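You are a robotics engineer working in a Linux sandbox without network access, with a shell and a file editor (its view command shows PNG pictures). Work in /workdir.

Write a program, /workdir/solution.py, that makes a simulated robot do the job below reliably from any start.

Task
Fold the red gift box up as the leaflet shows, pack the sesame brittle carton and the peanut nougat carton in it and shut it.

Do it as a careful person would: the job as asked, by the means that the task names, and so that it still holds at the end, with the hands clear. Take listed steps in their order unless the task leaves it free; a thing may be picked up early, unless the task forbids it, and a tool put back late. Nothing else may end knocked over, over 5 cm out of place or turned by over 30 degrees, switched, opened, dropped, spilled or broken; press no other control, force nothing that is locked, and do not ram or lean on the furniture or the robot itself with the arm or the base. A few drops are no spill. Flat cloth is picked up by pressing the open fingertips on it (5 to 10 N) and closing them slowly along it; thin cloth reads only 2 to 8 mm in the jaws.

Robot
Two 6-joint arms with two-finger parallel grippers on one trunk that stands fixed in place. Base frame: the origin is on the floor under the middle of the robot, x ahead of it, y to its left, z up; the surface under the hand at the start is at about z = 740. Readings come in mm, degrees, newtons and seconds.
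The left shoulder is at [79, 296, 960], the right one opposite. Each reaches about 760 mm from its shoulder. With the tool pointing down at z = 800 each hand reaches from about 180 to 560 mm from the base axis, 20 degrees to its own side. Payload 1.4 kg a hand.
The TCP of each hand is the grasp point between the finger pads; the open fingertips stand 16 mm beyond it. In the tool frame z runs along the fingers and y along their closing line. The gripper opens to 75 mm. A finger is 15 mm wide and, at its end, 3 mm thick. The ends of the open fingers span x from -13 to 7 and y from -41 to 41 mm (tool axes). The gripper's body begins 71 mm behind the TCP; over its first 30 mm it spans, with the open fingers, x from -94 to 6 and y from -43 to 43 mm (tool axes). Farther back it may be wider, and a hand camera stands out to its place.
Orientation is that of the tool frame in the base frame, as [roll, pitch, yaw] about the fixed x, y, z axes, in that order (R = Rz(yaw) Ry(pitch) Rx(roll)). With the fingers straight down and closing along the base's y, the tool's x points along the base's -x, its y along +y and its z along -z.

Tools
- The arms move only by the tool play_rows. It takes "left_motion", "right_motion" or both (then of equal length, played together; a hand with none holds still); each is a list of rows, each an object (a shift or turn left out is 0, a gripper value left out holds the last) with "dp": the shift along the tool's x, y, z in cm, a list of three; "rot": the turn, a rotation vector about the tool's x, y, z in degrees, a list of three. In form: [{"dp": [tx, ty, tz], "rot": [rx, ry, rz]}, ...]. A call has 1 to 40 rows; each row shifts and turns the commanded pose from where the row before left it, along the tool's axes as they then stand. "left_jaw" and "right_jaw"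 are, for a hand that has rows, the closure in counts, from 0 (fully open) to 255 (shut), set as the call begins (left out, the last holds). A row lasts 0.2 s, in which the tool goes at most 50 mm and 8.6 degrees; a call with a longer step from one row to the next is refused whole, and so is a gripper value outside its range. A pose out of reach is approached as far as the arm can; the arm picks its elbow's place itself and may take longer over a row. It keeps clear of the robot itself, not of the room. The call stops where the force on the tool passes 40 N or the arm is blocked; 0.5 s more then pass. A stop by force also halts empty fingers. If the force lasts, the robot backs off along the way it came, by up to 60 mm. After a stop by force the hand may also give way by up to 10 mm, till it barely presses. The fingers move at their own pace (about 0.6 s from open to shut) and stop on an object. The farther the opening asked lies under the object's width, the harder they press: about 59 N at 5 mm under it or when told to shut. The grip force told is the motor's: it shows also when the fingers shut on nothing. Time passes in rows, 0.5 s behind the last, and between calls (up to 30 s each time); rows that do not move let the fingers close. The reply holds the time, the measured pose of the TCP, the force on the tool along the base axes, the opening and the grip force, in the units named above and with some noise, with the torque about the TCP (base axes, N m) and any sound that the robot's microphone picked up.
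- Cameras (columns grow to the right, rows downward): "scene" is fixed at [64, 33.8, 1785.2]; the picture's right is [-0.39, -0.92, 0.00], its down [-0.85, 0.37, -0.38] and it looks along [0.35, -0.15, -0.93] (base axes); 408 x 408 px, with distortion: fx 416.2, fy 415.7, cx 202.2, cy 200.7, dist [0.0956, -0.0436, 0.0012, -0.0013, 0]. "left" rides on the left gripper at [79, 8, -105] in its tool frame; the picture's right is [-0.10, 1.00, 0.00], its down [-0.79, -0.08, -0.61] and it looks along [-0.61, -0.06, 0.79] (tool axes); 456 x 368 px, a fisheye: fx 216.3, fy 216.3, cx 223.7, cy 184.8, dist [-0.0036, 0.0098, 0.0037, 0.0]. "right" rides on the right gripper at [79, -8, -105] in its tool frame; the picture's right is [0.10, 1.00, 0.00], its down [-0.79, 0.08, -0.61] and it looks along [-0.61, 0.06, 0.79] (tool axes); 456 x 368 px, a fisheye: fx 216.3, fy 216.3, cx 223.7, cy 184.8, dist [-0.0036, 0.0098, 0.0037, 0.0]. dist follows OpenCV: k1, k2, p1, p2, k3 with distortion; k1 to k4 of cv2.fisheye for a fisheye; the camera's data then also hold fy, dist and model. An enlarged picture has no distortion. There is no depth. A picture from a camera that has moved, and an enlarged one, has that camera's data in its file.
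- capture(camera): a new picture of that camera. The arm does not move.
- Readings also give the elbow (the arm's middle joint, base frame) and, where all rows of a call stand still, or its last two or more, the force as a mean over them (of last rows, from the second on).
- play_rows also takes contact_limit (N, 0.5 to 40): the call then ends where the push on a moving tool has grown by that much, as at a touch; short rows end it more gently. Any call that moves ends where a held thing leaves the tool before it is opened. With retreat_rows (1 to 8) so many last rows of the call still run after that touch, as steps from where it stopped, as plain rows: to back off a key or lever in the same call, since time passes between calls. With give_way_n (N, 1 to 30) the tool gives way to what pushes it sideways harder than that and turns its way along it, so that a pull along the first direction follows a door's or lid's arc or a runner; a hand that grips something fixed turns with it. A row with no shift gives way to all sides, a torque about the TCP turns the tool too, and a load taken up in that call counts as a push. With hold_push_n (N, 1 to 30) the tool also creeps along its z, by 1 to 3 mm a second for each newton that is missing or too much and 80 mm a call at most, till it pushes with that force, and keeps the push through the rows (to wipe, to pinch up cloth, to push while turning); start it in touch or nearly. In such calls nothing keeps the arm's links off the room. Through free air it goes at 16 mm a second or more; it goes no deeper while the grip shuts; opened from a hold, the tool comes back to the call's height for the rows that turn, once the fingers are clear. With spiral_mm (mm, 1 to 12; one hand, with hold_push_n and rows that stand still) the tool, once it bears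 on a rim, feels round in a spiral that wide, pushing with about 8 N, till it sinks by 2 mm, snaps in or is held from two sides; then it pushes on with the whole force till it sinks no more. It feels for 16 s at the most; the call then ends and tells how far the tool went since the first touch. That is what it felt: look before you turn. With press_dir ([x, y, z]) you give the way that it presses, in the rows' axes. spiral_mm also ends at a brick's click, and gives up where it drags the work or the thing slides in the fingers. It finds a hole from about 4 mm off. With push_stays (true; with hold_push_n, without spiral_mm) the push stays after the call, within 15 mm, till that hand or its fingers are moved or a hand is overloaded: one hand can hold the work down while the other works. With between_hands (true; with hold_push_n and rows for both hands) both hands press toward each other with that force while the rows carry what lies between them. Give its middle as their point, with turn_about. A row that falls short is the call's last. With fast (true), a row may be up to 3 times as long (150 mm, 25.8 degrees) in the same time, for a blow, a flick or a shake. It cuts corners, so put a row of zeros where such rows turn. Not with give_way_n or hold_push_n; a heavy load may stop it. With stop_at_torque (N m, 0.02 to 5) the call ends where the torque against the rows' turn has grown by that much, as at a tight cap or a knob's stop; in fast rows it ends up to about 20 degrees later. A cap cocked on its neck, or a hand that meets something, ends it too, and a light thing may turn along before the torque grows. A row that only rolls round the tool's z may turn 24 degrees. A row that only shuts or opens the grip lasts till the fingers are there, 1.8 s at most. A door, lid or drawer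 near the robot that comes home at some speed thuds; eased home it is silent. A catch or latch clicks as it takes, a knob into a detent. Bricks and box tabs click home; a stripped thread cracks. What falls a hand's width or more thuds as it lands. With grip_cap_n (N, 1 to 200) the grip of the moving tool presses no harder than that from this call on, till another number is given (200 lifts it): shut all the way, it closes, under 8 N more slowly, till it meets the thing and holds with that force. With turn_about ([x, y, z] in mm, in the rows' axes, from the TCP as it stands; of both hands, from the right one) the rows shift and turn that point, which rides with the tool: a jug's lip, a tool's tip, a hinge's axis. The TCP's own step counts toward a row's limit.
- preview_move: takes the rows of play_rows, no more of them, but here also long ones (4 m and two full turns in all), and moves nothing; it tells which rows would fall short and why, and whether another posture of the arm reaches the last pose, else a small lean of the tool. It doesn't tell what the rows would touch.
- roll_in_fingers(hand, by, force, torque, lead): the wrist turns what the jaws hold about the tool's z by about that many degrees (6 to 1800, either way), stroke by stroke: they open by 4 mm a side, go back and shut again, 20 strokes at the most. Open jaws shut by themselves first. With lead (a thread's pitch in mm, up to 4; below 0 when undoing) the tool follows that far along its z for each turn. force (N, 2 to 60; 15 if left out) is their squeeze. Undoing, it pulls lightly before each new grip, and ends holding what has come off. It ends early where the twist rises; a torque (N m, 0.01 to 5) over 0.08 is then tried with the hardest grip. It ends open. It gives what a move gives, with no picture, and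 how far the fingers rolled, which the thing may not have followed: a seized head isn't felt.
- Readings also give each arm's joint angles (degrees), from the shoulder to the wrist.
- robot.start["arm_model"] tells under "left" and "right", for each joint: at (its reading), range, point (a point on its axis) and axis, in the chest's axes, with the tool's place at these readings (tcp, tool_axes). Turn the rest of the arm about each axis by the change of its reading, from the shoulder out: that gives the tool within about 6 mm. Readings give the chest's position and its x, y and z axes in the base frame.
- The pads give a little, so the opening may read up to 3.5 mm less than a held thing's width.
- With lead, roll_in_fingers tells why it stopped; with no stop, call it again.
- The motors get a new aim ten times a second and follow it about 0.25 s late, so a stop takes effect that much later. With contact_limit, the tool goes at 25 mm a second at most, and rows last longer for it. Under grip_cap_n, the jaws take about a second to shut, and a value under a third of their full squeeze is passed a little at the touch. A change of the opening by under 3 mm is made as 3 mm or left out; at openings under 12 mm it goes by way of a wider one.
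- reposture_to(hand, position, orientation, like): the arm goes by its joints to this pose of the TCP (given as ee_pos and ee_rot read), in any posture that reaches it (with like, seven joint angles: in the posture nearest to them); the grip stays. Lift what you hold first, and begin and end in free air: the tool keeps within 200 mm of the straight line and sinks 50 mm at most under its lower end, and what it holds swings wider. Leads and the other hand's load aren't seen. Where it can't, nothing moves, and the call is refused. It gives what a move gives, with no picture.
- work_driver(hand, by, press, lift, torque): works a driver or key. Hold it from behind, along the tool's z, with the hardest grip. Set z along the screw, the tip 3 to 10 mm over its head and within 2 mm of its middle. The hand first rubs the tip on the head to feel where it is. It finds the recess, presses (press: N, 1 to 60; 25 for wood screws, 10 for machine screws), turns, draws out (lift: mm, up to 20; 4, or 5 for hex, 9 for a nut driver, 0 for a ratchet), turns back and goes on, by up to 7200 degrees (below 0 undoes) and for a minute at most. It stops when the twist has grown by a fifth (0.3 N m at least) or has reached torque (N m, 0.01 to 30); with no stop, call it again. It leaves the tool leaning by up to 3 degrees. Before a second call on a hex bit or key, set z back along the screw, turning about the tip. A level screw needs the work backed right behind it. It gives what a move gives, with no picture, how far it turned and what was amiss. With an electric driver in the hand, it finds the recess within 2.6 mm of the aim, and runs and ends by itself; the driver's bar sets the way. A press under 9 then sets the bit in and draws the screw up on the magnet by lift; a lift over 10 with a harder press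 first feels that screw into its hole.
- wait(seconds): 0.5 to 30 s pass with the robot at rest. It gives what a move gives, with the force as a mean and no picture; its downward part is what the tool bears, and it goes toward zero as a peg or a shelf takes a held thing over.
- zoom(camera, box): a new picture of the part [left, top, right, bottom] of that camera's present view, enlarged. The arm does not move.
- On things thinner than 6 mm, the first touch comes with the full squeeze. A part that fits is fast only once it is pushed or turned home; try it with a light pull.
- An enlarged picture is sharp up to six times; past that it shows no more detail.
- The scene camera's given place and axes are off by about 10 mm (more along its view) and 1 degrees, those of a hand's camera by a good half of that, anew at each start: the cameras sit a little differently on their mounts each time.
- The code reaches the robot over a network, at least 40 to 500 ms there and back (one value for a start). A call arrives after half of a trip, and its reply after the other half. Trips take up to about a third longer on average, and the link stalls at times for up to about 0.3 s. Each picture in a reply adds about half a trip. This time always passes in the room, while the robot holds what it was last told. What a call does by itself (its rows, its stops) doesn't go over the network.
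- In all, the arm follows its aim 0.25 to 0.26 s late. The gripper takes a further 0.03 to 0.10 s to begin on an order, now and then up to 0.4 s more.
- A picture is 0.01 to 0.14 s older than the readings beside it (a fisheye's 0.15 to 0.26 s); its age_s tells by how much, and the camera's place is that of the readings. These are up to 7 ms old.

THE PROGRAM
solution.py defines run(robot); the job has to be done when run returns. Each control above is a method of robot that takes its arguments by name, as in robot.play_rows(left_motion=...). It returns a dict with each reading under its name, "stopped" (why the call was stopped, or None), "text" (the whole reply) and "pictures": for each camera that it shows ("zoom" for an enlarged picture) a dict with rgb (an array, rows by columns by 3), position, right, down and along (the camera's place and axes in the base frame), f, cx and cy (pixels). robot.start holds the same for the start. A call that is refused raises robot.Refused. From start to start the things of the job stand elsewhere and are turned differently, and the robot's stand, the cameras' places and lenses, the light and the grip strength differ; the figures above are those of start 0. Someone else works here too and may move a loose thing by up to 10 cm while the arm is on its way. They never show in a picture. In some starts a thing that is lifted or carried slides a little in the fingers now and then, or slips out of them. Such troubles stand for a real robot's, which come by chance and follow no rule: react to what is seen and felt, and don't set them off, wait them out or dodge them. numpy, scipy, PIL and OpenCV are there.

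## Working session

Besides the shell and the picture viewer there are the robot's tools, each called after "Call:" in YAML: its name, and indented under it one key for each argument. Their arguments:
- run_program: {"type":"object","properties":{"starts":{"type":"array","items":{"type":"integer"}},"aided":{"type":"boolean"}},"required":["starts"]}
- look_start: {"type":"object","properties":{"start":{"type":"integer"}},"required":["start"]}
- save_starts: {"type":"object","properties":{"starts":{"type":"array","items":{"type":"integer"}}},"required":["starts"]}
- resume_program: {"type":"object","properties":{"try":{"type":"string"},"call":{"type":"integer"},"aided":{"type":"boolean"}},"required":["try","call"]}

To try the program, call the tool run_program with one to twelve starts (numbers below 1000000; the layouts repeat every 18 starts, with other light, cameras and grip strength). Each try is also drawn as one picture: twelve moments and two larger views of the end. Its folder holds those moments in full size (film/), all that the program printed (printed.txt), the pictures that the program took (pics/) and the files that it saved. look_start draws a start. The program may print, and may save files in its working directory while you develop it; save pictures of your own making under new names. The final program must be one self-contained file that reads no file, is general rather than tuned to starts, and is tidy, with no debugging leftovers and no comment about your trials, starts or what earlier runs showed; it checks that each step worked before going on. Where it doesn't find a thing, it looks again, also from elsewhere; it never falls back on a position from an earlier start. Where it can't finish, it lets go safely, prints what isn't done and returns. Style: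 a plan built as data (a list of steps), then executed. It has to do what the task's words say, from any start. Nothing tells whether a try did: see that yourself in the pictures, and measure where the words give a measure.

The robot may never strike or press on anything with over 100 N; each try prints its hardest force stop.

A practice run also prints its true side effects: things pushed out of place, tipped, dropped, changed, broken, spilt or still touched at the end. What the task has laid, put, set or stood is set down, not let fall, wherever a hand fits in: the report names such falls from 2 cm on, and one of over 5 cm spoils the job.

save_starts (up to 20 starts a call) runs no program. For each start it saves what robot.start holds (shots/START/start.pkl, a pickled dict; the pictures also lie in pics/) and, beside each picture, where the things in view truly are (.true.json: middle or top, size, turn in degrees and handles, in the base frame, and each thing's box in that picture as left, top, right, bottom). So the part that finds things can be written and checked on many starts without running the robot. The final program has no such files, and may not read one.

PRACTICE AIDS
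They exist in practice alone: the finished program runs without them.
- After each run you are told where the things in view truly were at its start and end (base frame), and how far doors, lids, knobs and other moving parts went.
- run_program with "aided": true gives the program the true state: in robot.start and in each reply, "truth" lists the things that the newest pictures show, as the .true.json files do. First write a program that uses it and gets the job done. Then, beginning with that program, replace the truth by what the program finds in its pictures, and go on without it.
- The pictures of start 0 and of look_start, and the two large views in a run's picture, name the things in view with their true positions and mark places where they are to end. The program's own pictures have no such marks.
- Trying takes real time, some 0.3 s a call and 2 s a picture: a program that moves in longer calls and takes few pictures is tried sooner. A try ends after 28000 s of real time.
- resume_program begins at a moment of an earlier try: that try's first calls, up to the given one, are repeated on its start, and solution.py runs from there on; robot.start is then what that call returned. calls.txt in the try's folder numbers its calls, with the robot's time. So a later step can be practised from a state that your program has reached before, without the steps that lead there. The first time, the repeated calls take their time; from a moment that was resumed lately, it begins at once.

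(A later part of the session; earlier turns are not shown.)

Call:
run_program:
  starts: [18,20,21,25,26,28,31,32,11,33,24,35]
  aided: true

```text
start 18: the program ran to its end; ended at 960 s after 521 calls; force stops 0; side effects: none; picture: runs/078_start18/film.png
truly, at the start (base frame, mm): red gift box middle [400.0, -45.0, 741.0], turned -127.0 degrees; sesame brittle carton middle [547.0, 163.0, 749.0], turned -32.0 degrees; red gift box inside top [404.0, -48.0, 742.0], turned -127.0 degrees; peanut nougat carton middle [327.0, 317.0, 749.0], turned -29.0 degrees; price ticket middle [386.0, -440.0, 768.0], turned -90.0 degrees; catch cup middle [335.0, -549.0, 757.0], turned -82.0 degrees; wheel housing middle [465.0, -540.0, 783.0], turned -96.0 degrees; ticket rest middle [385.0, -440.0, 749.0], turned -90.0 degrees; dispenser stand middle [433.0, -680.0, 790.0], turned -90.0 degrees; red gift box left front ear middle [395.0, 83.0, 741.0], turned to -0.0 degrees (shut 90.0, open 0.0); green lead middle [372.0, 440.0, 742.0]; red gift box front wall middle [335.0, 4.0, 741.0], turned to 0.0 degrees (shut 90.0, open 0.0); red gift box left inner wall middle [502.0, 90.0, 741.0], turned to 0.0 degrees (shut 90.0, open 0.0); red gift box left wall top middle [483.0, 66.0, 741.0], turned to 0.0 degrees (shut 90.0, open 0.0); red gift box left outer wall middle [465.0, 41.0, 741.0], turned to -0.0 degrees (shut 90.0, open 0.0); red gift box right lid wing middle [478.0, -218.0, 741.0], turned to 0.0 degrees (shut 90.0, open 0.0)
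truly, at the end (base frame, mm): red gift box middle [335.0, -6.0, 741.0], turned -90.0 degrees; red gift box right wall top middle [335.0, -83.0, 799.0], turned to 87.5 degrees (shut 90.0, open 0.0); red gift box left wall top middle [335.0, 70.0, 799.0], turned to 87.5 degrees (shut 90.0, open 0.0); red gift box right lid wing middle [334.0, -77.0, 775.0], turned to 89.0 degrees (shut 90.0, open 0.0); red gift box right outer wall middle [335.0, -85.0, 770.0], turned to 89.5 degrees (shut 90.0, open 0.0); red gift box left outer wall middle [335.0, 72.0, 770.0], turned to 89.5 degrees (shut 90.0, open 0.0); red gift box right inner wall middle [335.0, -80.0, 771.0], turned to 91.8 degrees (shut 90.0, open 0.0); red gift box left inner wall middle [335.0, 67.0, 771.0], turned to 91.8 degrees (shut 90.0, open 0.0); red gift box right back ear middle [364.0, -83.0, 768.0], turned to 89.5 degrees (shut 90.0, open 0.0); red gift box lid middle [335.0, -6.0, 797.0], turned to 91.0 degrees (shut 90.0, open 0.0); red gift box front wall middle [281.0, -6.0, 770.0], turned to 89.1 degrees (shut 90.0, open 0.0); red gift box back wall middle [388.0, -7.0, 770.0], turned to 91.3 degrees (shut 90.0, open 0.0); ticket rest middle [385.0, -440.0, 749.0], turned -90.0 degrees; green lead middle [372.0, 440.0, 742.0]; green round plug middle [492.0, 418.0, 746.0], turned -90.0 degrees; green flat plug middle [491.0, 462.0, 745.0], turned -90.0 degrees
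truly, parts that move: red gift box left front ear turns from 90 (shut) to 0 (open) degrees: -0 at the start, -9.1 to 161 on the way, 89.5 at the end; red gift box front wall turns from 90 (shut) to 0 (open) degrees: 0 at the start, 0 to 145.5 on the way, 89.1 at the end; red gift box left inner wall turns from 90 (shut) to 0 (open) degrees: 0 at the start, -0.3 to 112.8 on the way, 91.8 at the end; red gift box left wall top turns from 90 (shut) to 0 (open) degrees: 0 at the start, -0.5 to 100.3 on the way, 87.5 at the end; red gift box left outer wall turns from 90 (shut) to 0 (open) degrees: -0 at the start, -1.4 to 90.5 on the way, 89.5 at the end; red gift box right lid wing turns from 90 (shut) to 0 (open) degrees: 0 at the start, 0 to 106.3 on the way, 89 at the end; red gift box right inner wall turns from 90 (shut) to 0 (open) degrees: 0 at the start, 0 to 110.7 on the way, 91.8 at the end; red gift box right wall top turns from 90 (shut) to 0 (open) degrees: 0 at the start, -0.2 to 103 on the way, 87.5 at the end
OK step 19 t=960 real=1343

start 20: the program ran to its end; ended at 989 s after 589 calls; force stops 0; side effects: none; picture: runs/078_start20/film.png
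truly, at the start (base frame, mm): red gift box middle [433.0, -195.0, 741.0], turned -114.0 degrees; sesame brittle carton middle [371.0, 37.0, 749.0], turned -6.0 degrees; red gift box inside top [436.0, -197.0, 742.0], turned -114.0 degrees; peanut nougat carton middle [554.0, 164.0, 749.0], turned 149.0 degrees; red gift box right front ear middle [319.0, -253.0, 741.0], turned to -0.0 degrees (shut 90.0, open 0.0); red gift box front wall middle [358.0, -162.0, 741.0], turned to 0.0 degrees (shut 90.0, open 0.0); red gift box right outer wall middle [389.0, -294.0, 741.0], turned to -0.0 degrees (shut 90.0, open 0.0); red gift box right wall top middle [376.0, -322.0, 741.0], turned to 0.0 degrees (shut 90.0, open 0.0); red gift box right inner wall middle [364.0, -351.0, 741.0], turned to 0.0 degrees (shut 90.0, open 0.0); red gift box left front ear middle [399.0, -72.0, 741.0], turned to -0.0 degrees (shut 90.0, open 0.0); red gift box right back ear middle [466.0, -319.0, 741.0], turned to 0.0 degrees (shut 90.0, open 0.0); red gift box back wall middle [508.0, -229.0, 741.0], turned to -0.0 degrees (shut 90.0, open 0.0); red gift box left outer wall middle [476.0, -97.0, 741.0], turned to -0.0 degrees (shut 90.0, open 0.0); purple lead middle [422.0, 400.0, 742.0]; red gift box left wall top middle [489.0, -69.0, 741.0], turned to 0.0 degrees (shut 90.0, open 0.0); red gift box left back ear middle [547.0, -137.0, 741.0], turned to 0.0 degrees (shut 90.0, open 0.0)
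truly, at the end (base frame, mm): red gift box middle [354.0, -8.0, 741.0], turned -90.0 degrees; sesame brittle carton middle [376.0, -6.0, 751.0], turned 90.0 degrees; peanut nougat carton middle [569.0, 188.0, 749.0], turned 150.0 degrees; red gift box right wall top middle [354.0, -84.0, 799.0], turned to 89.0 degrees (shut 90.0, open 0.0); red gift box right lid wing middle [422.0, -99.0, 851.0], turned to 17.5 degrees (shut 90.0, open 0.0); red gift box left wall top middle [354.0, 69.0, 799.0], turned to 88.0 degrees (shut 90.0, open 0.0); red gift box left lid wing middle [428.0, 84.0, 849.0], turned to 0.2 degrees (shut 90.0, open 0.0); red gift box right outer wall middle [354.0, -86.0, 770.0], turned to 89.6 degrees (shut 90.0, open 0.0); red gift box left front ear middle [324.0, 68.0, 768.0], turned to 89.5 degrees (shut 90.0, open 0.0); red gift box right inner wall middle [354.0, -82.0, 771.0], turned to 91.4 degrees (shut 90.0, open 0.0); red gift box left outer wall middle [354.0, 71.0, 770.0], turned to 89.6 degrees (shut 90.0, open 0.0); red gift box left inner wall middle [354.0, 66.0, 771.0], turned to 92.0 degrees (shut 90.0, open 0.0); red gift box lid middle [427.0, -8.0, 848.0], turned to -20.7 degrees (shut 90.0, open 0.0); red gift box front wall middle [300.0, -8.0, 770.0], turned to 89.7 degrees (shut 90.0, open 0.0); red gift box tuck flap middle [456.0, -8.0, 920.0], turned to 0.4 degrees (shut 90.0, open 0.0); red gift box back wall middle [408.0, -8.0, 770.0], turned to 89.2 degrees (shut 90.0, open 0.0)
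truly, parts that move: red gift box right front ear turns from 90 (shut) to 0 (open) degrees: -0 at the start, -10.2 to 161.1 on the way, 89.5 at the end; red gift box front wall turns from 90 (shut) to 0 (open) degrees: 0 at the start, 0 to 146.1 on the way, 89.7 at the end; red gift box right outer wall turns from 90 (shut) to 0 (open) degrees: -0 at the start, -2.4 to 90.5 on the way, 89.6 at the end; red gift box right wall top turns from 90 (shut) to 0 (open) degrees: 0 at the start, -0.3 to 103.6 on the way, 89 at the end; red gift box right inner wall turns from 90 (shut) to 0 (open) degrees: 0 at the start, 0 to 103.1 on the way, 91.4 at the end; red gift box left front ear turns from 90 (shut) to 0 (open) degrees: -0 at the start, -10.2 to 160.4 on the way, 89.5 at the end; red gift box right back ear turns from 90 (shut) to 0 (open) degrees: 0 at the start, -54.2 to 167.3 on the way, 89.5 at the end; red gift box back wall turns from 90 (shut) to 0 (open) degrees: -0 at the start, -0.2 to 92.3 on the way, 89.2 at the end
FAILED step 14 t=988 real=1407 pack the sesame brittle carton: the sesame brittle carton was not found | pack the sesame brittle carton: the sesame brittle carton was not found | pack the sesame brittle carton: the sesame brittle carton was not found | pack the sesame brittle carton: the sesame brittle carton was not found | pack the sesame brittle carton: the sesame brittle carton was not found

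start 21: the program ran to its end; ended at 1137 s after 571 calls; force stops 0; side effects: none; picture: runs/078_start21/film.png
truly, at the start (base frame, mm): red gift box middle [336.0, -95.0, 741.0], turned -116.0 degrees; sesame brittle carton middle [476.0, 72.0, 750.0], turned -6.0 degrees; red gift box inside top [339.0, -97.0, 742.0], turned -116.0 degrees; peanut nougat carton middle [455.0, 179.0, 749.0], turned 102.0 degrees; red gift box back wall middle [410.0, -132.0, 741.0], turned to 0.0 degrees (shut 90.0, open 0.0); red gift box right back ear middle [365.0, -220.0, 741.0], turned to 0.0 degrees (shut 90.0, open 0.0); red gift box right outer wall middle [289.0, -192.0, 741.0], turned to -0.0 degrees (shut 90.0, open 0.0); red gift box right wall top middle [275.0, -220.0, 741.0], turned to -0.0 degrees (shut 90.0, open 0.0); red gift box lid middle [483.0, -167.0, 741.0], turned to -0.0 degrees (shut 90.0, open 0.0); red gift box right lid wing middle [444.0, -250.0, 741.0], turned to 0.0 degrees (shut 90.0, open 0.0); red gift box right inner wall middle [261.0, -248.0, 741.0], turned to -0.0 degrees (shut 90.0, open 0.0); red gift box front wall middle [262.0, -59.0, 741.0], turned to -0.0 degrees (shut 90.0, open 0.0); red gift box right front ear middle [219.0, -149.0, 741.0], turned to -0.0 degrees (shut 90.0, open 0.0); red gift box left back ear middle [452.0, -41.0, 741.0], turned to 0.0 degrees (shut 90.0, open 0.0); red gift box left outer wall middle [383.0, 1.0, 741.0], turned to 0.0 degrees (shut 90.0, open 0.0); red gift box left lid wing middle [524.0, -85.0, 741.0], turned to 0.0 degrees (shut 90.0, open 0.0)
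truly, at the end (base frame, mm): red gift box middle [364.0, 0.0, 741.0], turned -89.0 degrees; red gift box inside top [368.0, 0.0, 742.0], turned -89.0 degrees; red gift box right wall top middle [366.0, -76.0, 799.0], turned to 88.2 degrees (shut 90.0, open 0.0); red gift box left wall top middle [363.0, 76.0, 799.0], turned to 87.8 degrees (shut 90.0, open 0.0); red gift box left front ear middle [333.0, 75.0, 769.0], turned to 89.5 degrees (shut 90.0, open 0.0); red gift box right outer wall middle [366.0, -79.0, 770.0], turned to 89.5 degrees (shut 90.0, open 0.0); red gift box left outer wall middle [363.0, 78.0, 770.0], turned to 89.5 degrees (shut 90.0, open 0.0); red gift box right inner wall middle [366.0, -74.0, 771.0], turned to 91.1 degrees (shut 90.0, open 0.0); red gift box left inner wall middle [363.0, 73.0, 771.0], turned to 91.5 degrees (shut 90.0, open 0.0); red gift box left back ear middle [393.0, 76.0, 768.0], turned to 89.5 degrees (shut 90.0, open 0.0); red gift box lid middle [364.0, 0.0, 797.0], turned to 90.3 degrees (shut 90.0, open 0.0); red gift box front wall middle [311.0, -1.0, 770.0], turned to 89.1 degrees (shut 90.0, open 0.0); green lead middle [272.0, 390.0, 742.0]; purple lead middle [272.0, 500.0, 742.0]; gift box leaflet middle [681.0, 1.0, 873.0], turned -81.0 degrees; purple flat plug middle [391.0, 522.0, 745.0], turned -90.0 degrees
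truly, parts that move: red gift box back wall turns from 90 (shut) to 0 (open) degrees: 0 at the start, -0.4 to 91.5 on the way, 91.3 at the end; red gift box right back ear turns from 90 (shut) to 0 (open) degrees: 0 at the start, -36.3 to 161.2 on the way, 89.5 at the end; red gift box right outer wall turns from 90 (shut) to 0 (open) degrees: -0 at the start, -1.4 to 90.5 on the way, 89.5 at the end; red gift box right wall top turns from 90 (shut) to 0 (open) degrees: -0 at the start, -0.3 to 103.2 on the way, 88.2 at the end; red gift box lid turns from 90 (shut) to 0 (open) degrees: -0 at the start, -57.7 to 90.3 on the way, 90.3 at the end; red gift box right lid wing turns from 90 (shut) to 0 (open) degrees: 0 at the start, 0 to 107.3 on the way, 89 at the end; red gift box right inner wall turns from 90 (shut) to 0 (open) degrees: -0 at the start, -0 to 110.1 on the way, 91.1 at the end; red gift box front wall turns from 90 (shut) to 0 (open) degrees: -0 at the start, -0 to 144.5 on the way, 89.1 at the end
OK step 19 t=1136 real=1616

start 25: the program ran to its end; ended at 1180 s after 640 calls; force stops 0; side effects: none; picture: runs/078_start25/film.png
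truly, at the start (base frame, mm): red gift box middle [437.0, -29.0, 741.0], turned 131.0 degrees; sesame brittle carton middle [384.0, 239.0, 749.0], turned -18.0 degrees; red gift box inside top [434.0, -32.0, 742.0], turned 131.0 degrees; peanut nougat carton middle [538.0, 170.0, 749.0], turned 22.0 degrees; red gift box right lid wing middle [252.0, -67.0, 741.0], turned to 0.0 degrees (shut 90.0, open 0.0); red gift box lid middle [312.0, -136.0, 741.0], turned to -0.0 degrees (shut 90.0, open 0.0); red gift box tuck flap middle [253.0, -186.0, 741.0], turned to -0.0 degrees (shut 90.0, open 0.0); red gift box right back ear middle [311.0, -6.0, 741.0], turned to 0.0 degrees (shut 90.0, open 0.0); red gift box back wall middle [374.0, -83.0, 741.0], turned to -0.0 degrees (shut 90.0, open 0.0); green lead middle [372.0, 440.0, 742.0]; purple lead middle [372.0, 550.0, 742.0]; red gift box left lid wing middle [371.0, -206.0, 741.0], turned to 0.0 degrees (shut 90.0, open 0.0); red gift box right outer wall middle [367.0, 53.0, 741.0], turned to -0.0 degrees (shut 90.0, open 0.0); red gift box left back ear middle [440.0, -157.0, 741.0], turned to 0.0 degrees (shut 90.0, open 0.0); red gift box right wall top middle [346.0, 76.0, 741.0], turned to 0.0 degrees (shut 90.0, open 0.0); red gift box right inner wall middle [326.0, 100.0, 741.0], turned to 0.0 degrees (shut 90.0, open 0.0)
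truly, at the end (base frame, mm): red gift box middle [382.0, 21.0, 741.0], turned -90.0 degrees; peanut nougat carton middle [353.0, 20.0, 751.0], turned -92.0 degrees; red gift box right wall top middle [382.0, -56.0, 799.0], turned to 88.4 degrees (shut 90.0, open 0.0); red gift box left wall top middle [381.0, 97.0, 799.0], turned to 87.6 degrees (shut 90.0, open 0.0); red gift box right front ear middle [351.0, -56.0, 769.0], turned to 89.5 degrees (shut 90.0, open 0.0); red gift box right outer wall middle [382.0, -58.0, 770.0], turned to 89.5 degrees (shut 90.0, open 0.0); red gift box left outer wall middle [381.0, 99.0, 770.0], turned to 89.5 degrees (shut 90.0, open 0.0); red gift box right inner wall middle [382.0, -53.0, 771.0], turned to 90.9 degrees (shut 90.0, open 0.0); red gift box left inner wall middle [381.0, 94.0, 771.0], turned to 91.6 degrees (shut 90.0, open 0.0); red gift box lid middle [382.0, 21.0, 797.0], turned to 91.1 degrees (shut 90.0, open 0.0); red gift box front wall middle [328.0, 20.0, 770.0], turned to 89.3 degrees (shut 90.0, open 0.0); green lead middle [372.0, 440.0, 742.0]; green round plug middle [492.0, 418.0, 746.0], turned -90.0 degrees; ticket rest middle [385.0, -440.0, 749.0], turned -90.0 degrees; green flat plug middle [491.0, 462.0, 745.0], turned -90.0 degrees; purple lead middle [372.0, 550.0, 742.0]
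truly, parts that move: red gift box right lid wing turns from 90 (shut) to 0 (open) degrees: 0 at the start, 0 to 109.2 on the way, 89 at the end; red gift box lid turns from 90 (shut) to 0 (open) degrees: -0 at the start, -59.1 to 91.5 on the way, 91.1 at the end; red gift box tuck flap turns from 90 (shut) to 0 (open) degrees: -0 at the start, -0 to 143.5 on the way, 88.5 at the end; red gift box right back ear turns from 90 (shut) to 0 (open) degrees: 0 at the start, -59.6 to 166.4 on the way, 89.5 at the end; red gift box back wall turns from 90 (shut) to 0 (open) degrees: -0 at the start, -0.3 to 92.3 on the way, 91.2 at the end; red gift box left lid wing turns from 90 (shut) to 0 (open) degrees: 0 at the start, -0.5 to 106.4 on the way, 89 at the end; red gift box right outer wall turns from 90 (shut) to 0 (open) degrees: -0 at the start, -2.5 to 90.5 on the way, 89.5 at the end; red gift box left back ear turns from 90 (shut) to 0 (open) degrees: 0 at the start, -59.6 to 160.7 on the way, 89.5 at the end
OK step 19 t=1180 real=1536 again 19

start 26: the program ran to its end; ended at 1084 s after 562 calls; force stops 0; side effects: none; picture: runs/078_start26/film.png
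truly, at the start (base frame, mm): red gift box middle [258.0, -35.0, 741.0], turned -94.0 degrees; sesame brittle carton middle [262.0, 158.0, 751.0], turned -119.0 degrees; red gift box inside top [262.0, -35.0, 742.0], turned -94.0 degrees; peanut nougat carton middle [420.0, 107.0, 749.0], turned -178.0 degrees; red gift box right back ear middle [331.0, -140.0, 741.0], turned to 0.0 degrees (shut 90.0, open 0.0); red gift box back wall middle [340.0, -41.0, 741.0], turned to -0.0 degrees (shut 90.0, open 0.0); red gift box right outer wall middle [250.0, -142.0, 741.0], turned to -0.0 degrees (shut 90.0, open 0.0); red gift box right wall top middle [248.0, -173.0, 741.0], turned to -0.0 degrees (shut 90.0, open 0.0); green round plug middle [392.0, 318.0, 746.0], turned -90.0 degrees; red gift box right lid wing middle [416.0, -138.0, 741.0], turned to 0.0 degrees (shut 90.0, open 0.0); red gift box lid middle [421.0, -47.0, 741.0], turned to -0.0 degrees (shut 90.0, open 0.0); red gift box left inner wall middle [270.0, 134.0, 741.0], turned to -0.0 degrees (shut 90.0, open 0.0); red gift box right inner wall middle [245.0, -204.0, 741.0], turned to -0.0 degrees (shut 90.0, open 0.0); red gift box left wall top middle [268.0, 104.0, 741.0], turned to -0.0 degrees (shut 90.0, open 0.0); red gift box right front ear middle [170.0, -128.0, 741.0], turned to -0.0 degrees (shut 90.0, open 0.0); green flat plug middle [391.0, 362.0, 745.0], turned -90.0 degrees
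truly, at the end (base frame, mm): red gift box middle [358.0, -4.0, 741.0], turned -90.0 degrees; red gift box left wall top middle [358.0, 72.0, 799.0], turned to 87.6 degrees (shut 90.0, open 0.0); red gift box right wall top middle [358.0, -81.0, 799.0], turned to 87.8 degrees (shut 90.0, open 0.0); red gift box left outer wall middle [358.0, 74.0, 770.0], turned to 89.5 degrees (shut 90.0, open 0.0); red gift box right lid wing middle [358.0, -75.0, 775.0], turned to 89.0 degrees (shut 90.0, open 0.0); red gift box right outer wall middle [358.0, -83.0, 770.0], turned to 89.5 degrees (shut 90.0, open 0.0); red gift box left inner wall middle [358.0, 69.0, 771.0], turned to 91.7 degrees (shut 90.0, open 0.0); red gift box right inner wall middle [358.0, -78.0, 771.0], turned to 91.5 degrees (shut 90.0, open 0.0); red gift box right back ear middle [388.0, -80.0, 768.0], turned to 89.5 degrees (shut 90.0, open 0.0); red gift box lid middle [358.0, -4.0, 797.0], turned to 90.9 degrees (shut 90.0, open 0.0); red gift box front wall middle [304.0, -4.0, 770.0], turned to 89.1 degrees (shut 90.0, open 0.0); red gift box tuck flap middle [306.0, -4.0, 769.0], turned to 88.6 degrees (shut 90.0, open 0.0); red gift box back wall middle [411.0, -4.0, 770.0], turned to 91.3 degrees (shut 90.0, open 0.0); green round plug middle [392.0, 318.0, 746.0], turned -90.0 degrees; green lead middle [272.0, 340.0, 742.0]; green flat plug middle [391.0, 362.0, 745.0], turned -90.0 degrees
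truly, parts that move: red gift box right back ear turns from 90 (shut) to 0 (open) degrees: 0 at the start, -48.4 to 165.7 on the way, 89.5 at the end; red gift box back wall turns from 90 (shut) to 0 (open) degrees: -0 at the start, -0.4 to 91.9 on the way, 91.3 at the end; red gift box right outer wall turns from 90 (shut) to 0 (open) degrees: -0 at the start, -2.3 to 90.5 on the way, 89.5 at the end; red gift box right wall top turns from 90 (shut) to 0 (open) degrees: -0 at the start, -0.3 to 103.6 on the way, 87.8 at the end; red gift box right lid wing turns from 90 (shut) to 0 (open) degrees: 0 at the start, 0 to 108.1 on the way, 89 at the end; red gift box lid turns from 90 (shut) to 0 (open) degrees: -0 at the start, -59.4 to 90.9 on the way, 90.9 at the end; red gift box left inner wall turns from 90 (shut) to 0 (open) degrees: -0 at the start, -0.3 to 112.7 on the way, 91.7 at the end; red gift box right inner wall turns from 90 (shut) to 0 (open) degrees: -0 at the start, -0 to 112.1 on the way, 91.5 at the end
OK step 19 t=1083 real=1564

start 28: the program ran to its end; ended at 1076 s after 546 calls; force stops 0; side effects: none; picture: runs/078_start28/film.png
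truly, at the start (base frame, mm): red gift box middle [435.0, -26.0, 741.0], turned 158.0 degrees; sesame brittle carton middle [254.0, 164.0, 749.0], turned -81.0 degrees; red gift box inside top [433.0, -30.0, 742.0], turned 158.0 degrees; peanut nougat carton middle [499.0, 225.0, 749.0], turned 158.0 degrees; red gift box right back ear middle [312.0, -63.0, 741.0], turned to 0.0 degrees (shut 90.0, open 0.0); red gift box right lid wing middle [287.0, -144.0, 741.0], turned to 0.0 degrees (shut 90.0, open 0.0); red gift box back wall middle [404.0, -102.0, 741.0], turned to -0.0 degrees (shut 90.0, open 0.0); red gift box lid middle [373.0, -178.0, 741.0], turned to -0.0 degrees (shut 90.0, open 0.0); red gift box right outer wall middle [336.0, 15.0, 741.0], turned to -0.0 degrees (shut 90.0, open 0.0); red gift box right wall top middle [307.0, 27.0, 741.0], turned to 0.0 degrees (shut 90.0, open 0.0); red gift box right inner wall middle [278.0, 39.0, 741.0], turned to 0.0 degrees (shut 90.0, open 0.0); red gift box tuck flap middle [343.0, -250.0, 741.0], turned to -0.0 degrees (shut 90.0, open 0.0); red gift box left lid wing middle [457.0, -214.0, 741.0], turned to 0.0 degrees (shut 90.0, open 0.0); green lead middle [322.0, 390.0, 742.0]; red gift box right front ear middle [374.0, 87.0, 741.0], turned to -0.0 degrees (shut 90.0, open 0.0); red gift box left back ear middle [496.0, -139.0, 741.0], turned to 0.0 degrees (shut 90.0, open 0.0)
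truly, at the end (base frame, mm): red gift box middle [340.0, -4.0, 741.0], turned -93.0 degrees; red gift box right wall top middle [336.0, -80.0, 799.0], turned to 88.7 degrees (shut 90.0, open 0.0); red gift box left wall top middle [344.0, 72.0, 799.0], turned to 88.1 degrees (shut 90.0, open 0.0); red gift box right lid wing middle [335.0, -75.0, 776.0], turned to 88.9 degrees (shut 90.0, open 0.0); red gift box right outer wall middle [336.0, -83.0, 770.0], turned to 89.5 degrees (shut 90.0, open 0.0); red gift box left lid wing middle [342.0, 66.0, 776.0], turned to 88.9 degrees (shut 90.0, open 0.0); red gift box right inner wall middle [336.0, -78.0, 771.0], turned to 90.6 degrees (shut 90.0, open 0.0); red gift box left outer wall middle [344.0, 74.0, 770.0], turned to 89.5 degrees (shut 90.0, open 0.0); red gift box left inner wall middle [344.0, 69.0, 771.0], turned to 91.2 degrees (shut 90.0, open 0.0); red gift box left back ear middle [373.0, 70.0, 768.0], turned to 89.5 degrees (shut 90.0, open 0.0); red gift box lid middle [340.0, -4.0, 798.0], turned to 89.9 degrees (shut 90.0, open 0.0); red gift box front wall middle [286.0, -2.0, 770.0], turned to 89.1 degrees (shut 90.0, open 0.0); red gift box back wall middle [393.0, -7.0, 770.0], turned to 91.3 degrees (shut 90.0, open 0.0); green lead middle [322.0, 390.0, 742.0]; green flat plug middle [441.0, 412.0, 745.0], turned -90.0 degrees; price ticket middle [336.0, -490.0, 768.0], turned -90.0 degrees
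truly, parts that move: red gift box right back ear turns from 90 (shut) to 0 (open) degrees: 0 at the start, -53.4 to 166.8 on the way, 89.5 at the end; red gift box right lid wing turns from 90 (shut) to 0 (open) degrees: 0 at the start, 0 to 108.7 on the way, 88.9 at the end; red gift box back wall turns from 90 (shut) to 0 (open) degrees: -0 at the start, -0.2 to 91.8 on the way, 91.3 at the end; red gift box lid turns from 90 (shut) to 0 (open) degrees: -0 at the start, -58.4 to 89.9 on the way, 89.9 at the end; red gift box right outer wall turns from 90 (shut) to 0 (open) degrees: -0 at the start, -2.7 to 90.5 on the way, 89.5 at the end; red gift box right wall top turns from 90 (shut) to 0 (open) degrees: 0 at the start, -0.3 to 103.5 on the way, 88.7 at the end; red gift box right inner wall turns from 90 (shut) to 0 (open) degrees: 0 at the start, 0 to 102.2 on the way, 90.6 at the end; red gift box tuck flap turns from 90 (shut) to 0 (open) degrees: -0 at the start, -0 to 144.2 on the way, 89.8 at the end
OK step 19 t=1076 real=1472

start 31: the program ran to its end; ended at 978 s after 554 calls; force stops 1, the hardest at 40 N; side effects: none; picture: runs/078_start31/film.png
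truly, at the start (base frame, mm): red gift box middle [319.0, -81.0, 741.0], turned -74.0 degrees; sesame brittle carton middle [369.0, 101.0, 750.0], turned 148.0 degrees; red gift box inside top [323.0, -80.0, 742.0], turned -74.0 degrees; peanut nougat carton middle [555.0, 172.0, 749.0], turned 89.0 degrees; purple lead middle [322.0, 450.0, 742.0]; red gift box right outer wall middle [349.0, -185.0, 741.0], turned to -0.0 degrees (shut 90.0, open 0.0); red gift box right front ear middle [269.0, -199.0, 741.0], turned to -0.0 degrees (shut 90.0, open 0.0); red gift box front wall middle [240.0, -104.0, 741.0], turned to -0.0 degrees (shut 90.0, open 0.0); red gift box right wall top middle [357.0, -215.0, 741.0], turned to -0.0 degrees (shut 90.0, open 0.0); green lead middle [322.0, 340.0, 742.0]; red gift box right inner wall middle [366.0, -244.0, 741.0], turned to -0.0 degrees (shut 90.0, open 0.0); red gift box right back ear middle [424.0, -154.0, 741.0], turned to 0.0 degrees (shut 90.0, open 0.0); red gift box back wall middle [398.0, -58.0, 741.0], turned to 0.0 degrees (shut 90.0, open 0.0); purple flat plug middle [441.0, 472.0, 745.0], turned -90.0 degrees; purple round plug middle [442.0, 428.0, 746.0], turned -90.0 degrees; red gift box left front ear middle [214.0, -8.0, 741.0], turned to -0.0 degrees (shut 90.0, open 0.0)
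truly, at the end (base frame, mm): red gift box middle [344.0, -14.0, 792.0], turned -107.0 degrees; sesame brittle carton middle [361.0, -338.0, 749.0], turned 0.0 degrees; red gift box inside top [346.0, -15.0, 788.0], turned -107.0 degrees; peanut nougat carton middle [540.0, 210.0, 749.0], turned 149.0 degrees; red gift box right wall top middle [353.0, -136.0, 806.0], turned to 55.7 degrees (shut 90.0, open 0.0); red gift box right inner wall middle [372.0, -113.0, 810.0], turned to 55.0 degrees (shut 90.0, open 0.0); red gift box right front ear middle [337.0, -93.0, 829.0], turned to 86.9 degrees (shut 90.0, open 0.0); red gift box right outer wall middle [336.0, -113.0, 799.0], turned to 51.6 degrees (shut 90.0, open 0.0); red gift box left outer wall middle [393.0, 52.0, 801.0], turned to 89.5 degrees (shut 90.0, open 0.0); red gift box right back ear middle [356.0, -99.0, 771.0], turned to 85.6 degrees (shut 90.0, open 0.0); red gift box left inner wall middle [392.0, 48.0, 801.0], turned to 91.5 degrees (shut 90.0, open 0.0); red gift box right lid wing middle [438.0, -138.0, 758.0], turned to 21.3 degrees (shut 90.0, open 0.0); red gift box front wall middle [354.0, -18.0, 852.0], turned to 89.5 degrees (shut 90.0, open 0.0); green round plug middle [442.0, 318.0, 746.0], turned -90.0 degrees; red gift box lid middle [462.0, -51.0, 751.0], turned to -21.3 degrees (shut 90.0, open 0.0); green lead middle [322.0, 340.0, 742.0]
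truly, parts that move: red gift box right outer wall turns from 90 (shut) to 0 (open) degrees: -0 at the start, -3 to 90.5 on the way, 51.6 at the end; red gift box right front ear turns from 90 (shut) to 0 (open) degrees: -0 at the start, -9.1 to 161.8 on the way, 86.9 at the end; red gift box front wall turns from 90 (shut) to 0 (open) degrees: -0 at the start, -0 to 145.5 on the way, 89.5 at the end; red gift box right wall top turns from 90 (shut) to 0 (open) degrees: -0 at the start, -0.3 to 103.8 on the way, 55.7 at the end; red gift box right inner wall turns from 90 (shut) to 0 (open) degrees: -0 at the start, -0 to 108.6 on the way, 55 at the end; red gift box right back ear turns from 90 (shut) to 0 (open) degrees: 0 at the start, -43.7 to 167.9 on the way, 85.6 at the end; red gift box back wall turns from 90 (shut) to 0 (open) degrees: 0 at the start, -0.6 to 91.2 on the way, 87.4 at the end; red gift box left front ear turns from 90 (shut) to 0 (open) degrees: -0 at the start, -9.1 to 160.3 on the way, 89.5 at the end
FAILED step 13 t=978 real=1430 again 3 | roll the right inner wall in: a move fell short (stopped in row 2 (right hand): the force on the tool passed i | roll the right inner wall in: the box was not found | roll the right inner wall in: the box was not found | roll the right inner wall in: the box was not found | roll the right inner wall in: the box was not found | roll the right inner wall in: the box was not found

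start 32: the program ran to its end; ended at 821 s after 471 calls; force stops 1, the hardest at 40 N; side effects: none; picture: runs/078_start32/film.png
truly, at the start (base frame, mm): red gift box middle [423.0, 9.0, 741.0], turned -83.0 degrees; sesame brittle carton middle [407.0, 272.0, 749.0], turned 161.0 degrees; red gift box inside top [427.0, 9.0, 742.0], turned -83.0 degrees; peanut nougat carton middle [515.0, 231.0, 749.0], turned -90.0 degrees; price ticket middle [436.0, -440.0, 768.0], turned -90.0 degrees; ticket rest middle [435.0, -440.0, 749.0], turned -90.0 degrees; catch cup middle [385.0, -549.0, 757.0], turned -82.0 degrees; red gift box left inner wall middle [403.0, 177.0, 741.0], turned to 0.0 degrees (shut 90.0, open 0.0); wheel housing middle [515.0, -540.0, 783.0], turned -96.0 degrees; red gift box left wall top middle [406.0, 147.0, 741.0], turned to 0.0 degrees (shut 90.0, open 0.0); red gift box left outer wall middle [410.0, 116.0, 741.0], turned to -0.0 degrees (shut 90.0, open 0.0); red gift box left front ear middle [331.0, 98.0, 741.0], turned to -0.0 degrees (shut 90.0, open 0.0); green lead middle [422.0, 440.0, 742.0]; red gift box left back ear middle [491.0, 117.0, 741.0], turned to 0.0 degrees (shut 90.0, open 0.0); green round plug middle [542.0, 418.0, 746.0], turned -90.0 degrees; dispenser stand middle [483.0, -680.0, 790.0], turned -90.0 degrees
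truly, at the end (base frame, mm): red gift box middle [315.0, 30.0, 790.0], turned -77.0 degrees; sesame brittle carton middle [407.0, 272.0, 749.0], turned 161.0 degrees; red gift box inside top [318.0, 30.0, 787.0], turned -77.0 degrees; peanut nougat carton middle [537.0, 252.0, 749.0], turned -59.0 degrees; red gift box left wall top middle [334.0, 150.0, 808.0], turned to 55.1 degrees (shut 90.0, open 0.0); red gift box left front ear middle [313.0, 110.0, 833.0], turned to 82.7 degrees (shut 90.0, open 0.0); red gift box left inner wall middle [350.0, 125.0, 812.0], turned to 55.1 degrees (shut 90.0, open 0.0); red gift box left outer wall middle [315.0, 128.0, 799.0], turned to 51.7 degrees (shut 90.0, open 0.0); red gift box right inner wall middle [403.0, -100.0, 813.0], turned to 1.1 degrees (shut 90.0, open 0.0); red gift box right wall top middle [378.0, -84.0, 805.0], turned to 6.2 degrees (shut 90.0, open 0.0); red gift box right front ear middle [348.0, -44.0, 833.0], turned to 81.3 degrees (shut 90.0, open 0.0); red gift box front wall middle [321.0, 31.0, 854.0], turned to 83.2 degrees (shut 90.0, open 0.0); red gift box right outer wall middle [355.0, -65.0, 797.0], turned to 39.2 degrees (shut 90.0, open 0.0); red gift box left lid wing middle [421.0, 148.0, 750.0], turned to 0.1 degrees (shut 90.0, open 0.0); red gift box right back ear middle [372.0, -38.0, 770.0], turned to 84.3 degrees (shut 90.0, open 0.0); red gift box back wall middle [362.0, 40.0, 748.0], turned to 82.8 degrees (shut 90.0, open 0.0)
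truly, parts that move: red gift box left inner wall turns from 90 (shut) to 0 (open) degrees: 0 at the start, -0.3 to 109.8 on the way, 55.1 at the end; red gift box left wall top turns from 90 (shut) to 0 (open) degrees: 0 at the start, -0.5 to 103.5 on the way, 55.1 at the end; red gift box left outer wall turns from 90 (shut) to 0 (open) degrees: -0 at the start, -1.5 to 90.5 on the way, 51.7 at the end; red gift box left front ear turns from 90 (shut) to 0 (open) degrees: -0 at the start, -7 to 159.7 on the way, 82.7 at the end; red gift box left back ear turns from 90 (shut) to 0 (open) degrees: 0 at the start, -53.2 to 159.3 on the way, 81.7 at the end; red gift box right front ear turns from 90 (shut) to 0 (open) degrees: -0 at the start, -7.1 to 163.5 on the way, 81.3 at the end; red gift box right inner wall turns from 90 (shut) to 0 (open) degrees: 0 at the start, -0.1 to 13.4 on the way, 1.1 at the end; red gift box right wall top turns from 90 (shut) to 0 (open) degrees: 0 at the start, -0.3 to 18.5 on the way, 6.2 at the end
FAILED step 12 t=821 real=1154 roll the left inner wall in: a move fell short (stopped in row 2 (right hand): the force on the tool passed it | while letting go: a move fell short (stopped in row 5 (left hand): the held thing left the tool; the commanded | roll the left inner wall in: the box was not found | roll the left inner wall in: the box was not found | roll the left inner wall in: the box was not found | roll the left inner wall in: the box was not found | roll the left inner wall in: the box was not found

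start 11: the program ran to its end; ended at 1179 s after 623 calls; force stops 0; side effects: none; picture: runs/078_start11/film.png
truly, at the start (base frame, mm): red gift box middle [559.0, -168.0, 741.0], turned 150.0 degrees; sesame brittle carton middle [372.0, 223.0, 749.0], turned 133.0 degrees; red gift box inside top [557.0, -172.0, 742.0], turned 150.0 degrees; peanut nougat carton middle [377.0, -1.0, 749.0], turned 29.0 degrees; red gift box right back ear middle [433.0, -188.0, 741.0], turned to 0.0 degrees (shut 90.0, open 0.0); red gift box right lid wing middle [396.0, -264.0, 741.0], turned to 0.0 degrees (shut 90.0, open 0.0); red gift box right inner wall middle [413.0, -82.0, 741.0], turned to 0.0 degrees (shut 90.0, open 0.0); red gift box right wall top middle [440.0, -98.0, 741.0], turned to 0.0 degrees (shut 90.0, open 0.0); red gift box right outer wall middle [467.0, -114.0, 741.0], turned to -0.0 degrees (shut 90.0, open 0.0); red gift box lid middle [476.0, -310.0, 741.0], turned to -0.0 degrees (shut 90.0, open 0.0); red gift box back wall middle [517.0, -239.0, 741.0], turned to -0.0 degrees (shut 90.0, open 0.0); red gift box right front ear middle [515.0, -48.0, 741.0], turned to -0.0 degrees (shut 90.0, open 0.0); red gift box tuck flap middle [437.0, -377.0, 741.0], turned to -0.0 degrees (shut 90.0, open 0.0); green lead middle [422.0, 340.0, 742.0]; red gift box front wall middle [601.0, -97.0, 741.0], turned to 0.0 degrees (shut 90.0, open 0.0); red gift box left lid wing middle [554.0, -357.0, 741.0], turned to 0.0 degrees (shut 90.0, open 0.0)
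truly, at the end (base frame, mm): red gift box middle [361.0, -11.0, 741.0], turned -92.0 degrees; red gift box left wall top middle [363.0, 65.0, 799.0], turned to 87.7 degrees (shut 90.0, open 0.0); red gift box right wall top middle [359.0, -87.0, 799.0], turned to 88.8 degrees (shut 90.0, open 0.0); red gift box right front ear middle [328.0, -86.0, 769.0], turned to 89.5 degrees (shut 90.0, open 0.0); red gift box left outer wall middle [363.0, 67.0, 770.0], turned to 89.5 degrees (shut 90.0, open 0.0); red gift box right lid wing middle [358.0, -81.0, 775.0], turned to 89.0 degrees (shut 90.0, open 0.0); red gift box right outer wall middle [359.0, -90.0, 770.0], turned to 89.5 degrees (shut 90.0, open 0.0); red gift box left inner wall middle [363.0, 62.0, 771.0], turned to 91.6 degrees (shut 90.0, open 0.0); red gift box right inner wall middle [359.0, -84.0, 771.0], turned to 90.5 degrees (shut 90.0, open 0.0); red gift box right back ear middle [388.0, -88.0, 768.0], turned to 89.5 degrees (shut 90.0, open 0.0); red gift box lid middle [361.0, -11.0, 797.0], turned to 90.9 degrees (shut 90.0, open 0.0); red gift box front wall middle [307.0, -9.0, 770.0], turned to 89.1 degrees (shut 90.0, open 0.0); red gift box back wall middle [414.0, -13.0, 770.0], turned to 91.3 degrees (shut 90.0, open 0.0); green lead middle [422.0, 340.0, 742.0]; purple lead middle [422.0, 450.0, 742.0]; price ticket middle [436.0, -540.0, 768.0], turned -90.0 degrees
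truly, parts that move: red gift box right back ear turns from 90 (shut) to 0 (open) degrees: 0 at the start, -40 to 164 on the way, 89.5 at the end; red gift box right lid wing turns from 90 (shut) to 0 (open) degrees: 0 at the start, 0 to 107.7 on the way, 89 at the end; red gift box right inner wall turns from 90 (shut) to 0 (open) degrees: 0 at the start, 0 to 109.3 on the way, 90.5 at the end; red gift box right wall top turns from 90 (shut) to 0 (open) degrees: 0 at the start, -0.3 to 103.3 on the way, 88.8 at the end; red gift box right outer wall turns from 90 (shut) to 0 (open) degrees: -0 at the start, -1.3 to 90.5 on the way, 89.5 at the end; red gift box lid turns from 90 (shut) to 0 (open) degrees: -0 at the start, -59.5 to 90.9 on the way, 90.9 at the end; red gift box back wall turns from 90 (shut) to 0 (open) degrees: -0 at the start, -1.6 to 92.1 on the way, 91.3 at the end; red gift box right front ear turns from 90 (shut) to 0 (open) degrees: -0 at the start, -7.6 to 160.4 on the way, 89.5 at the end
OK step 19 t=1178 real=1556 again 3 | again 3

start 33: the program ran to its end; ended at 205 s after 157 calls; force stops 0; side effects: none; picture: runs/078_start33/film.png
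truly, at the start (base frame, mm): red gift box middle [343.0, -192.0, 741.0], turned -88.0 degrees; sesame brittle carton middle [295.0, 74.0, 749.0], turned -57.0 degrees; red gift box inside top [347.0, -192.0, 742.0], turned -88.0 degrees; peanut nougat carton middle [427.0, 17.0, 749.0], turned 129.0 degrees; red gift box right wall top middle [348.0, -331.0, 741.0], turned to 0.0 degrees (shut 90.0, open 0.0); red gift box right outer wall middle [347.0, -300.0, 741.0], turned to -0.0 degrees (shut 90.0, open 0.0); red gift box right inner wall middle [350.0, -362.0, 741.0], turned to 0.0 degrees (shut 90.0, open 0.0); red gift box right back ear middle [428.0, -288.0, 741.0], turned to 0.0 degrees (shut 90.0, open 0.0); red gift box right front ear middle [266.0, -295.0, 741.0], turned to -0.0 degrees (shut 90.0, open 0.0); purple lead middle [322.0, 350.0, 742.0]; red gift box back wall middle [426.0, -189.0, 741.0], turned to -0.0 degrees (shut 90.0, open 0.0); red gift box right lid wing middle [512.0, -277.0, 741.0], turned to 0.0 degrees (shut 90.0, open 0.0); red gift box front wall middle [261.0, -195.0, 741.0], turned to 0.0 degrees (shut 90.0, open 0.0); purple flat plug middle [441.0, 372.0, 745.0], turned -90.0 degrees; purple round plug middle [442.0, 328.0, 746.0], turned -90.0 degrees; green lead middle [322.0, 240.0, 742.0]
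truly, at the end (base frame, mm): red gift box middle [343.0, -192.0, 741.0], turned -88.0 degrees; sesame brittle carton middle [295.0, 74.0, 749.0], turned -57.0 degrees; red gift box inside top [347.0, -192.0, 742.0], turned -88.0 degrees; peanut nougat carton middle [427.0, 17.0, 749.0], turned 129.0 degrees; red gift box front wall middle [261.0, -195.0, 741.0], turned to 0.0 degrees (shut 90.0, open 0.0); red gift box right front ear middle [266.0, -295.0, 741.0], turned to -0.0 degrees (shut 90.0, open 0.0); red gift box right outer wall middle [347.0, -300.0, 741.0], turned to -0.0 degrees (shut 90.0, open 0.0); red gift box right wall top middle [348.0, -331.0, 741.0], turned to 0.0 degrees (shut 90.0, open 0.0); red gift box left inner wall middle [336.0, -23.0, 741.0], turned to 0.0 degrees (shut 90.0, open 0.0); red gift box back wall middle [426.0, -189.0, 741.0], turned to -0.0 degrees (shut 90.0, open 0.0); red gift box right back ear middle [428.0, -288.0, 741.0], turned to 0.0 degrees (shut 90.0, open 0.0); red gift box right inner wall middle [350.0, -362.0, 741.0], turned to 0.0 degrees (shut 90.0, open 0.0); red gift box left front ear middle [258.0, -96.0, 741.0], turned to -0.0 degrees (shut 90.0, open 0.0); red gift box left outer wall middle [339.0, -85.0, 741.0], turned to -0.0 degrees (shut 90.0, open 0.0); red gift box left wall top middle [338.0, -54.0, 741.0], turned to 0.0 degrees (shut 90.0, open 0.0); green lead middle [322.0, 240.0, 742.0]
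truly, parts that move: red gift box right wall top turns from 90 (shut) to 0 (open) degrees: 0 at the start, 0 to 0 on the way, 0 at the end; red gift box right outer wall turns from 90 (shut) to 0 (open) degrees: -0 at the start, -0 to -0 on the way, -0 at the end; red gift box right inner wall turns from 90 (shut) to 0 (open) degrees: 0 at the start, 0 to 0 on the way, 0 at the end; red gift box right back ear turns from 90 (shut) to 0 (open) degrees: 0 at the start, 0 to 0 on the way, 0 at the end; red gift box right front ear turns from 90 (shut) to 0 (open) degrees: -0 at the start, -0 to -0 on the way, -0 at the end; red gift box back wall turns from 90 (shut) to 0 (open) degrees: -0 at the start, -0 to -0 on the way, -0 at the end; red gift box right lid wing turns from 90 (shut) to 0 (open) degrees: 0 at the start, 0 to 0 on the way, 0 at the end; red gift box front wall turns from 90 (shut) to 0 (open) degrees: 0 at the start, 0 to 0 on the way, 0 at the end
FAILED step 1 t=205 real=306 the left hand was not set afresh (it found no way there; nothing moved) | learn how the arms stand: a move fell short (out of reach) | the left hand was not set afresh (it found no way there; nothing moved) | learn how the arms stand: a move fell short (out of reach) | the left hand was not set afresh (it found no way there; nothing moved) | learn how the arms stand: a move fell short (out of reach) | learn how the arms stand: a move fell short (out of reach) | the left hand was not set afresh (it found no way there; nothing moved) | learn how the arms stand: a move fell short (out of reach)

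start 24: the program ran to its end; ended at 142 s after 97 calls; force stops 0; side effects: none; picture: runs/078_start24/film.png
truly, at the start (base frame, mm): red gift box middle [289.0, -189.0, 741.0], turned -97.0 degrees; sesame brittle carton middle [291.0, 102.0, 749.0], turned 45.0 degrees; red gift box inside top [293.0, -190.0, 742.0], turned -97.0 degrees; peanut nougat carton middle [467.0, 106.0, 749.0], turned 11.0 degrees; purple lead middle [322.0, 400.0, 742.0]; red gift box right outer wall middle [276.0, -296.0, 741.0], turned to -0.0 degrees (shut 90.0, open 0.0); red gift box right back ear middle [357.0, -298.0, 741.0], turned to 0.0 degrees (shut 90.0, open 0.0); red gift box back wall middle [371.0, -199.0, 741.0], turned to -0.0 degrees (shut 90.0, open 0.0); red gift box right wall top middle [272.0, -327.0, 741.0], turned to 0.0 degrees (shut 90.0, open 0.0); red gift box right inner wall middle [268.0, -357.0, 741.0], turned to 0.0 degrees (shut 90.0, open 0.0); red gift box right front ear middle [196.0, -277.0, 741.0], turned to -0.0 degrees (shut 90.0, open 0.0); red gift box front wall middle [208.0, -179.0, 741.0], turned to 0.0 degrees (shut 90.0, open 0.0); green lead middle [322.0, 290.0, 742.0]; red gift box right lid wing middle [442.0, -301.0, 741.0], turned to 0.0 degrees (shut 90.0, open 0.0); purple flat plug middle [441.0, 422.0, 745.0], turned -90.0 degrees; red gift box lid middle [452.0, -210.0, 741.0], turned to -0.0 degrees (shut 90.0, open 0.0)
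truly, at the end (base frame, mm): red gift box middle [289.0, -189.0, 741.0], turned -97.0 degrees; sesame brittle carton middle [291.0, 102.0, 749.0], turned 45.0 degrees; red gift box inside top [293.0, -190.0, 742.0], turned -97.0 degrees; peanut nougat carton middle [467.0, 106.0, 749.0], turned 11.0 degrees; red gift box front wall middle [208.0, -179.0, 741.0], turned to 0.0 degrees (shut 90.0, open 0.0); red gift box right front ear middle [196.0, -277.0, 741.0], turned to -0.0 degrees (shut 90.0, open 0.0); red gift box right outer wall middle [276.0, -296.0, 741.0], turned to -0.0 degrees (shut 90.0, open 0.0); red gift box right wall top middle [272.0, -327.0, 741.0], turned to 0.0 degrees (shut 90.0, open 0.0); red gift box left inner wall middle [310.0, -21.0, 741.0], turned to 0.0 degrees (shut 90.0, open 0.0); red gift box right inner wall middle [268.0, -357.0, 741.0], turned to 0.0 degrees (shut 90.0, open 0.0); red gift box left front ear middle [221.0, -80.0, 741.0], turned to -0.0 degrees (shut 90.0, open 0.0); red gift box back wall middle [371.0, -199.0, 741.0], turned to -0.0 degrees (shut 90.0, open 0.0); red gift box right back ear middle [357.0, -298.0, 741.0], turned to 0.0 degrees (shut 90.0, open 0.0); red gift box left wall top middle [307.0, -51.0, 741.0], turned to 0.0 degrees (shut 90.0, open 0.0); red gift box left outer wall middle [303.0, -82.0, 741.0], turned to -0.0 degrees (shut 90.0, open 0.0); red gift box left back ear middle [382.0, -101.0, 741.0], turned to 0.0 degrees (shut 90.0, open 0.0)
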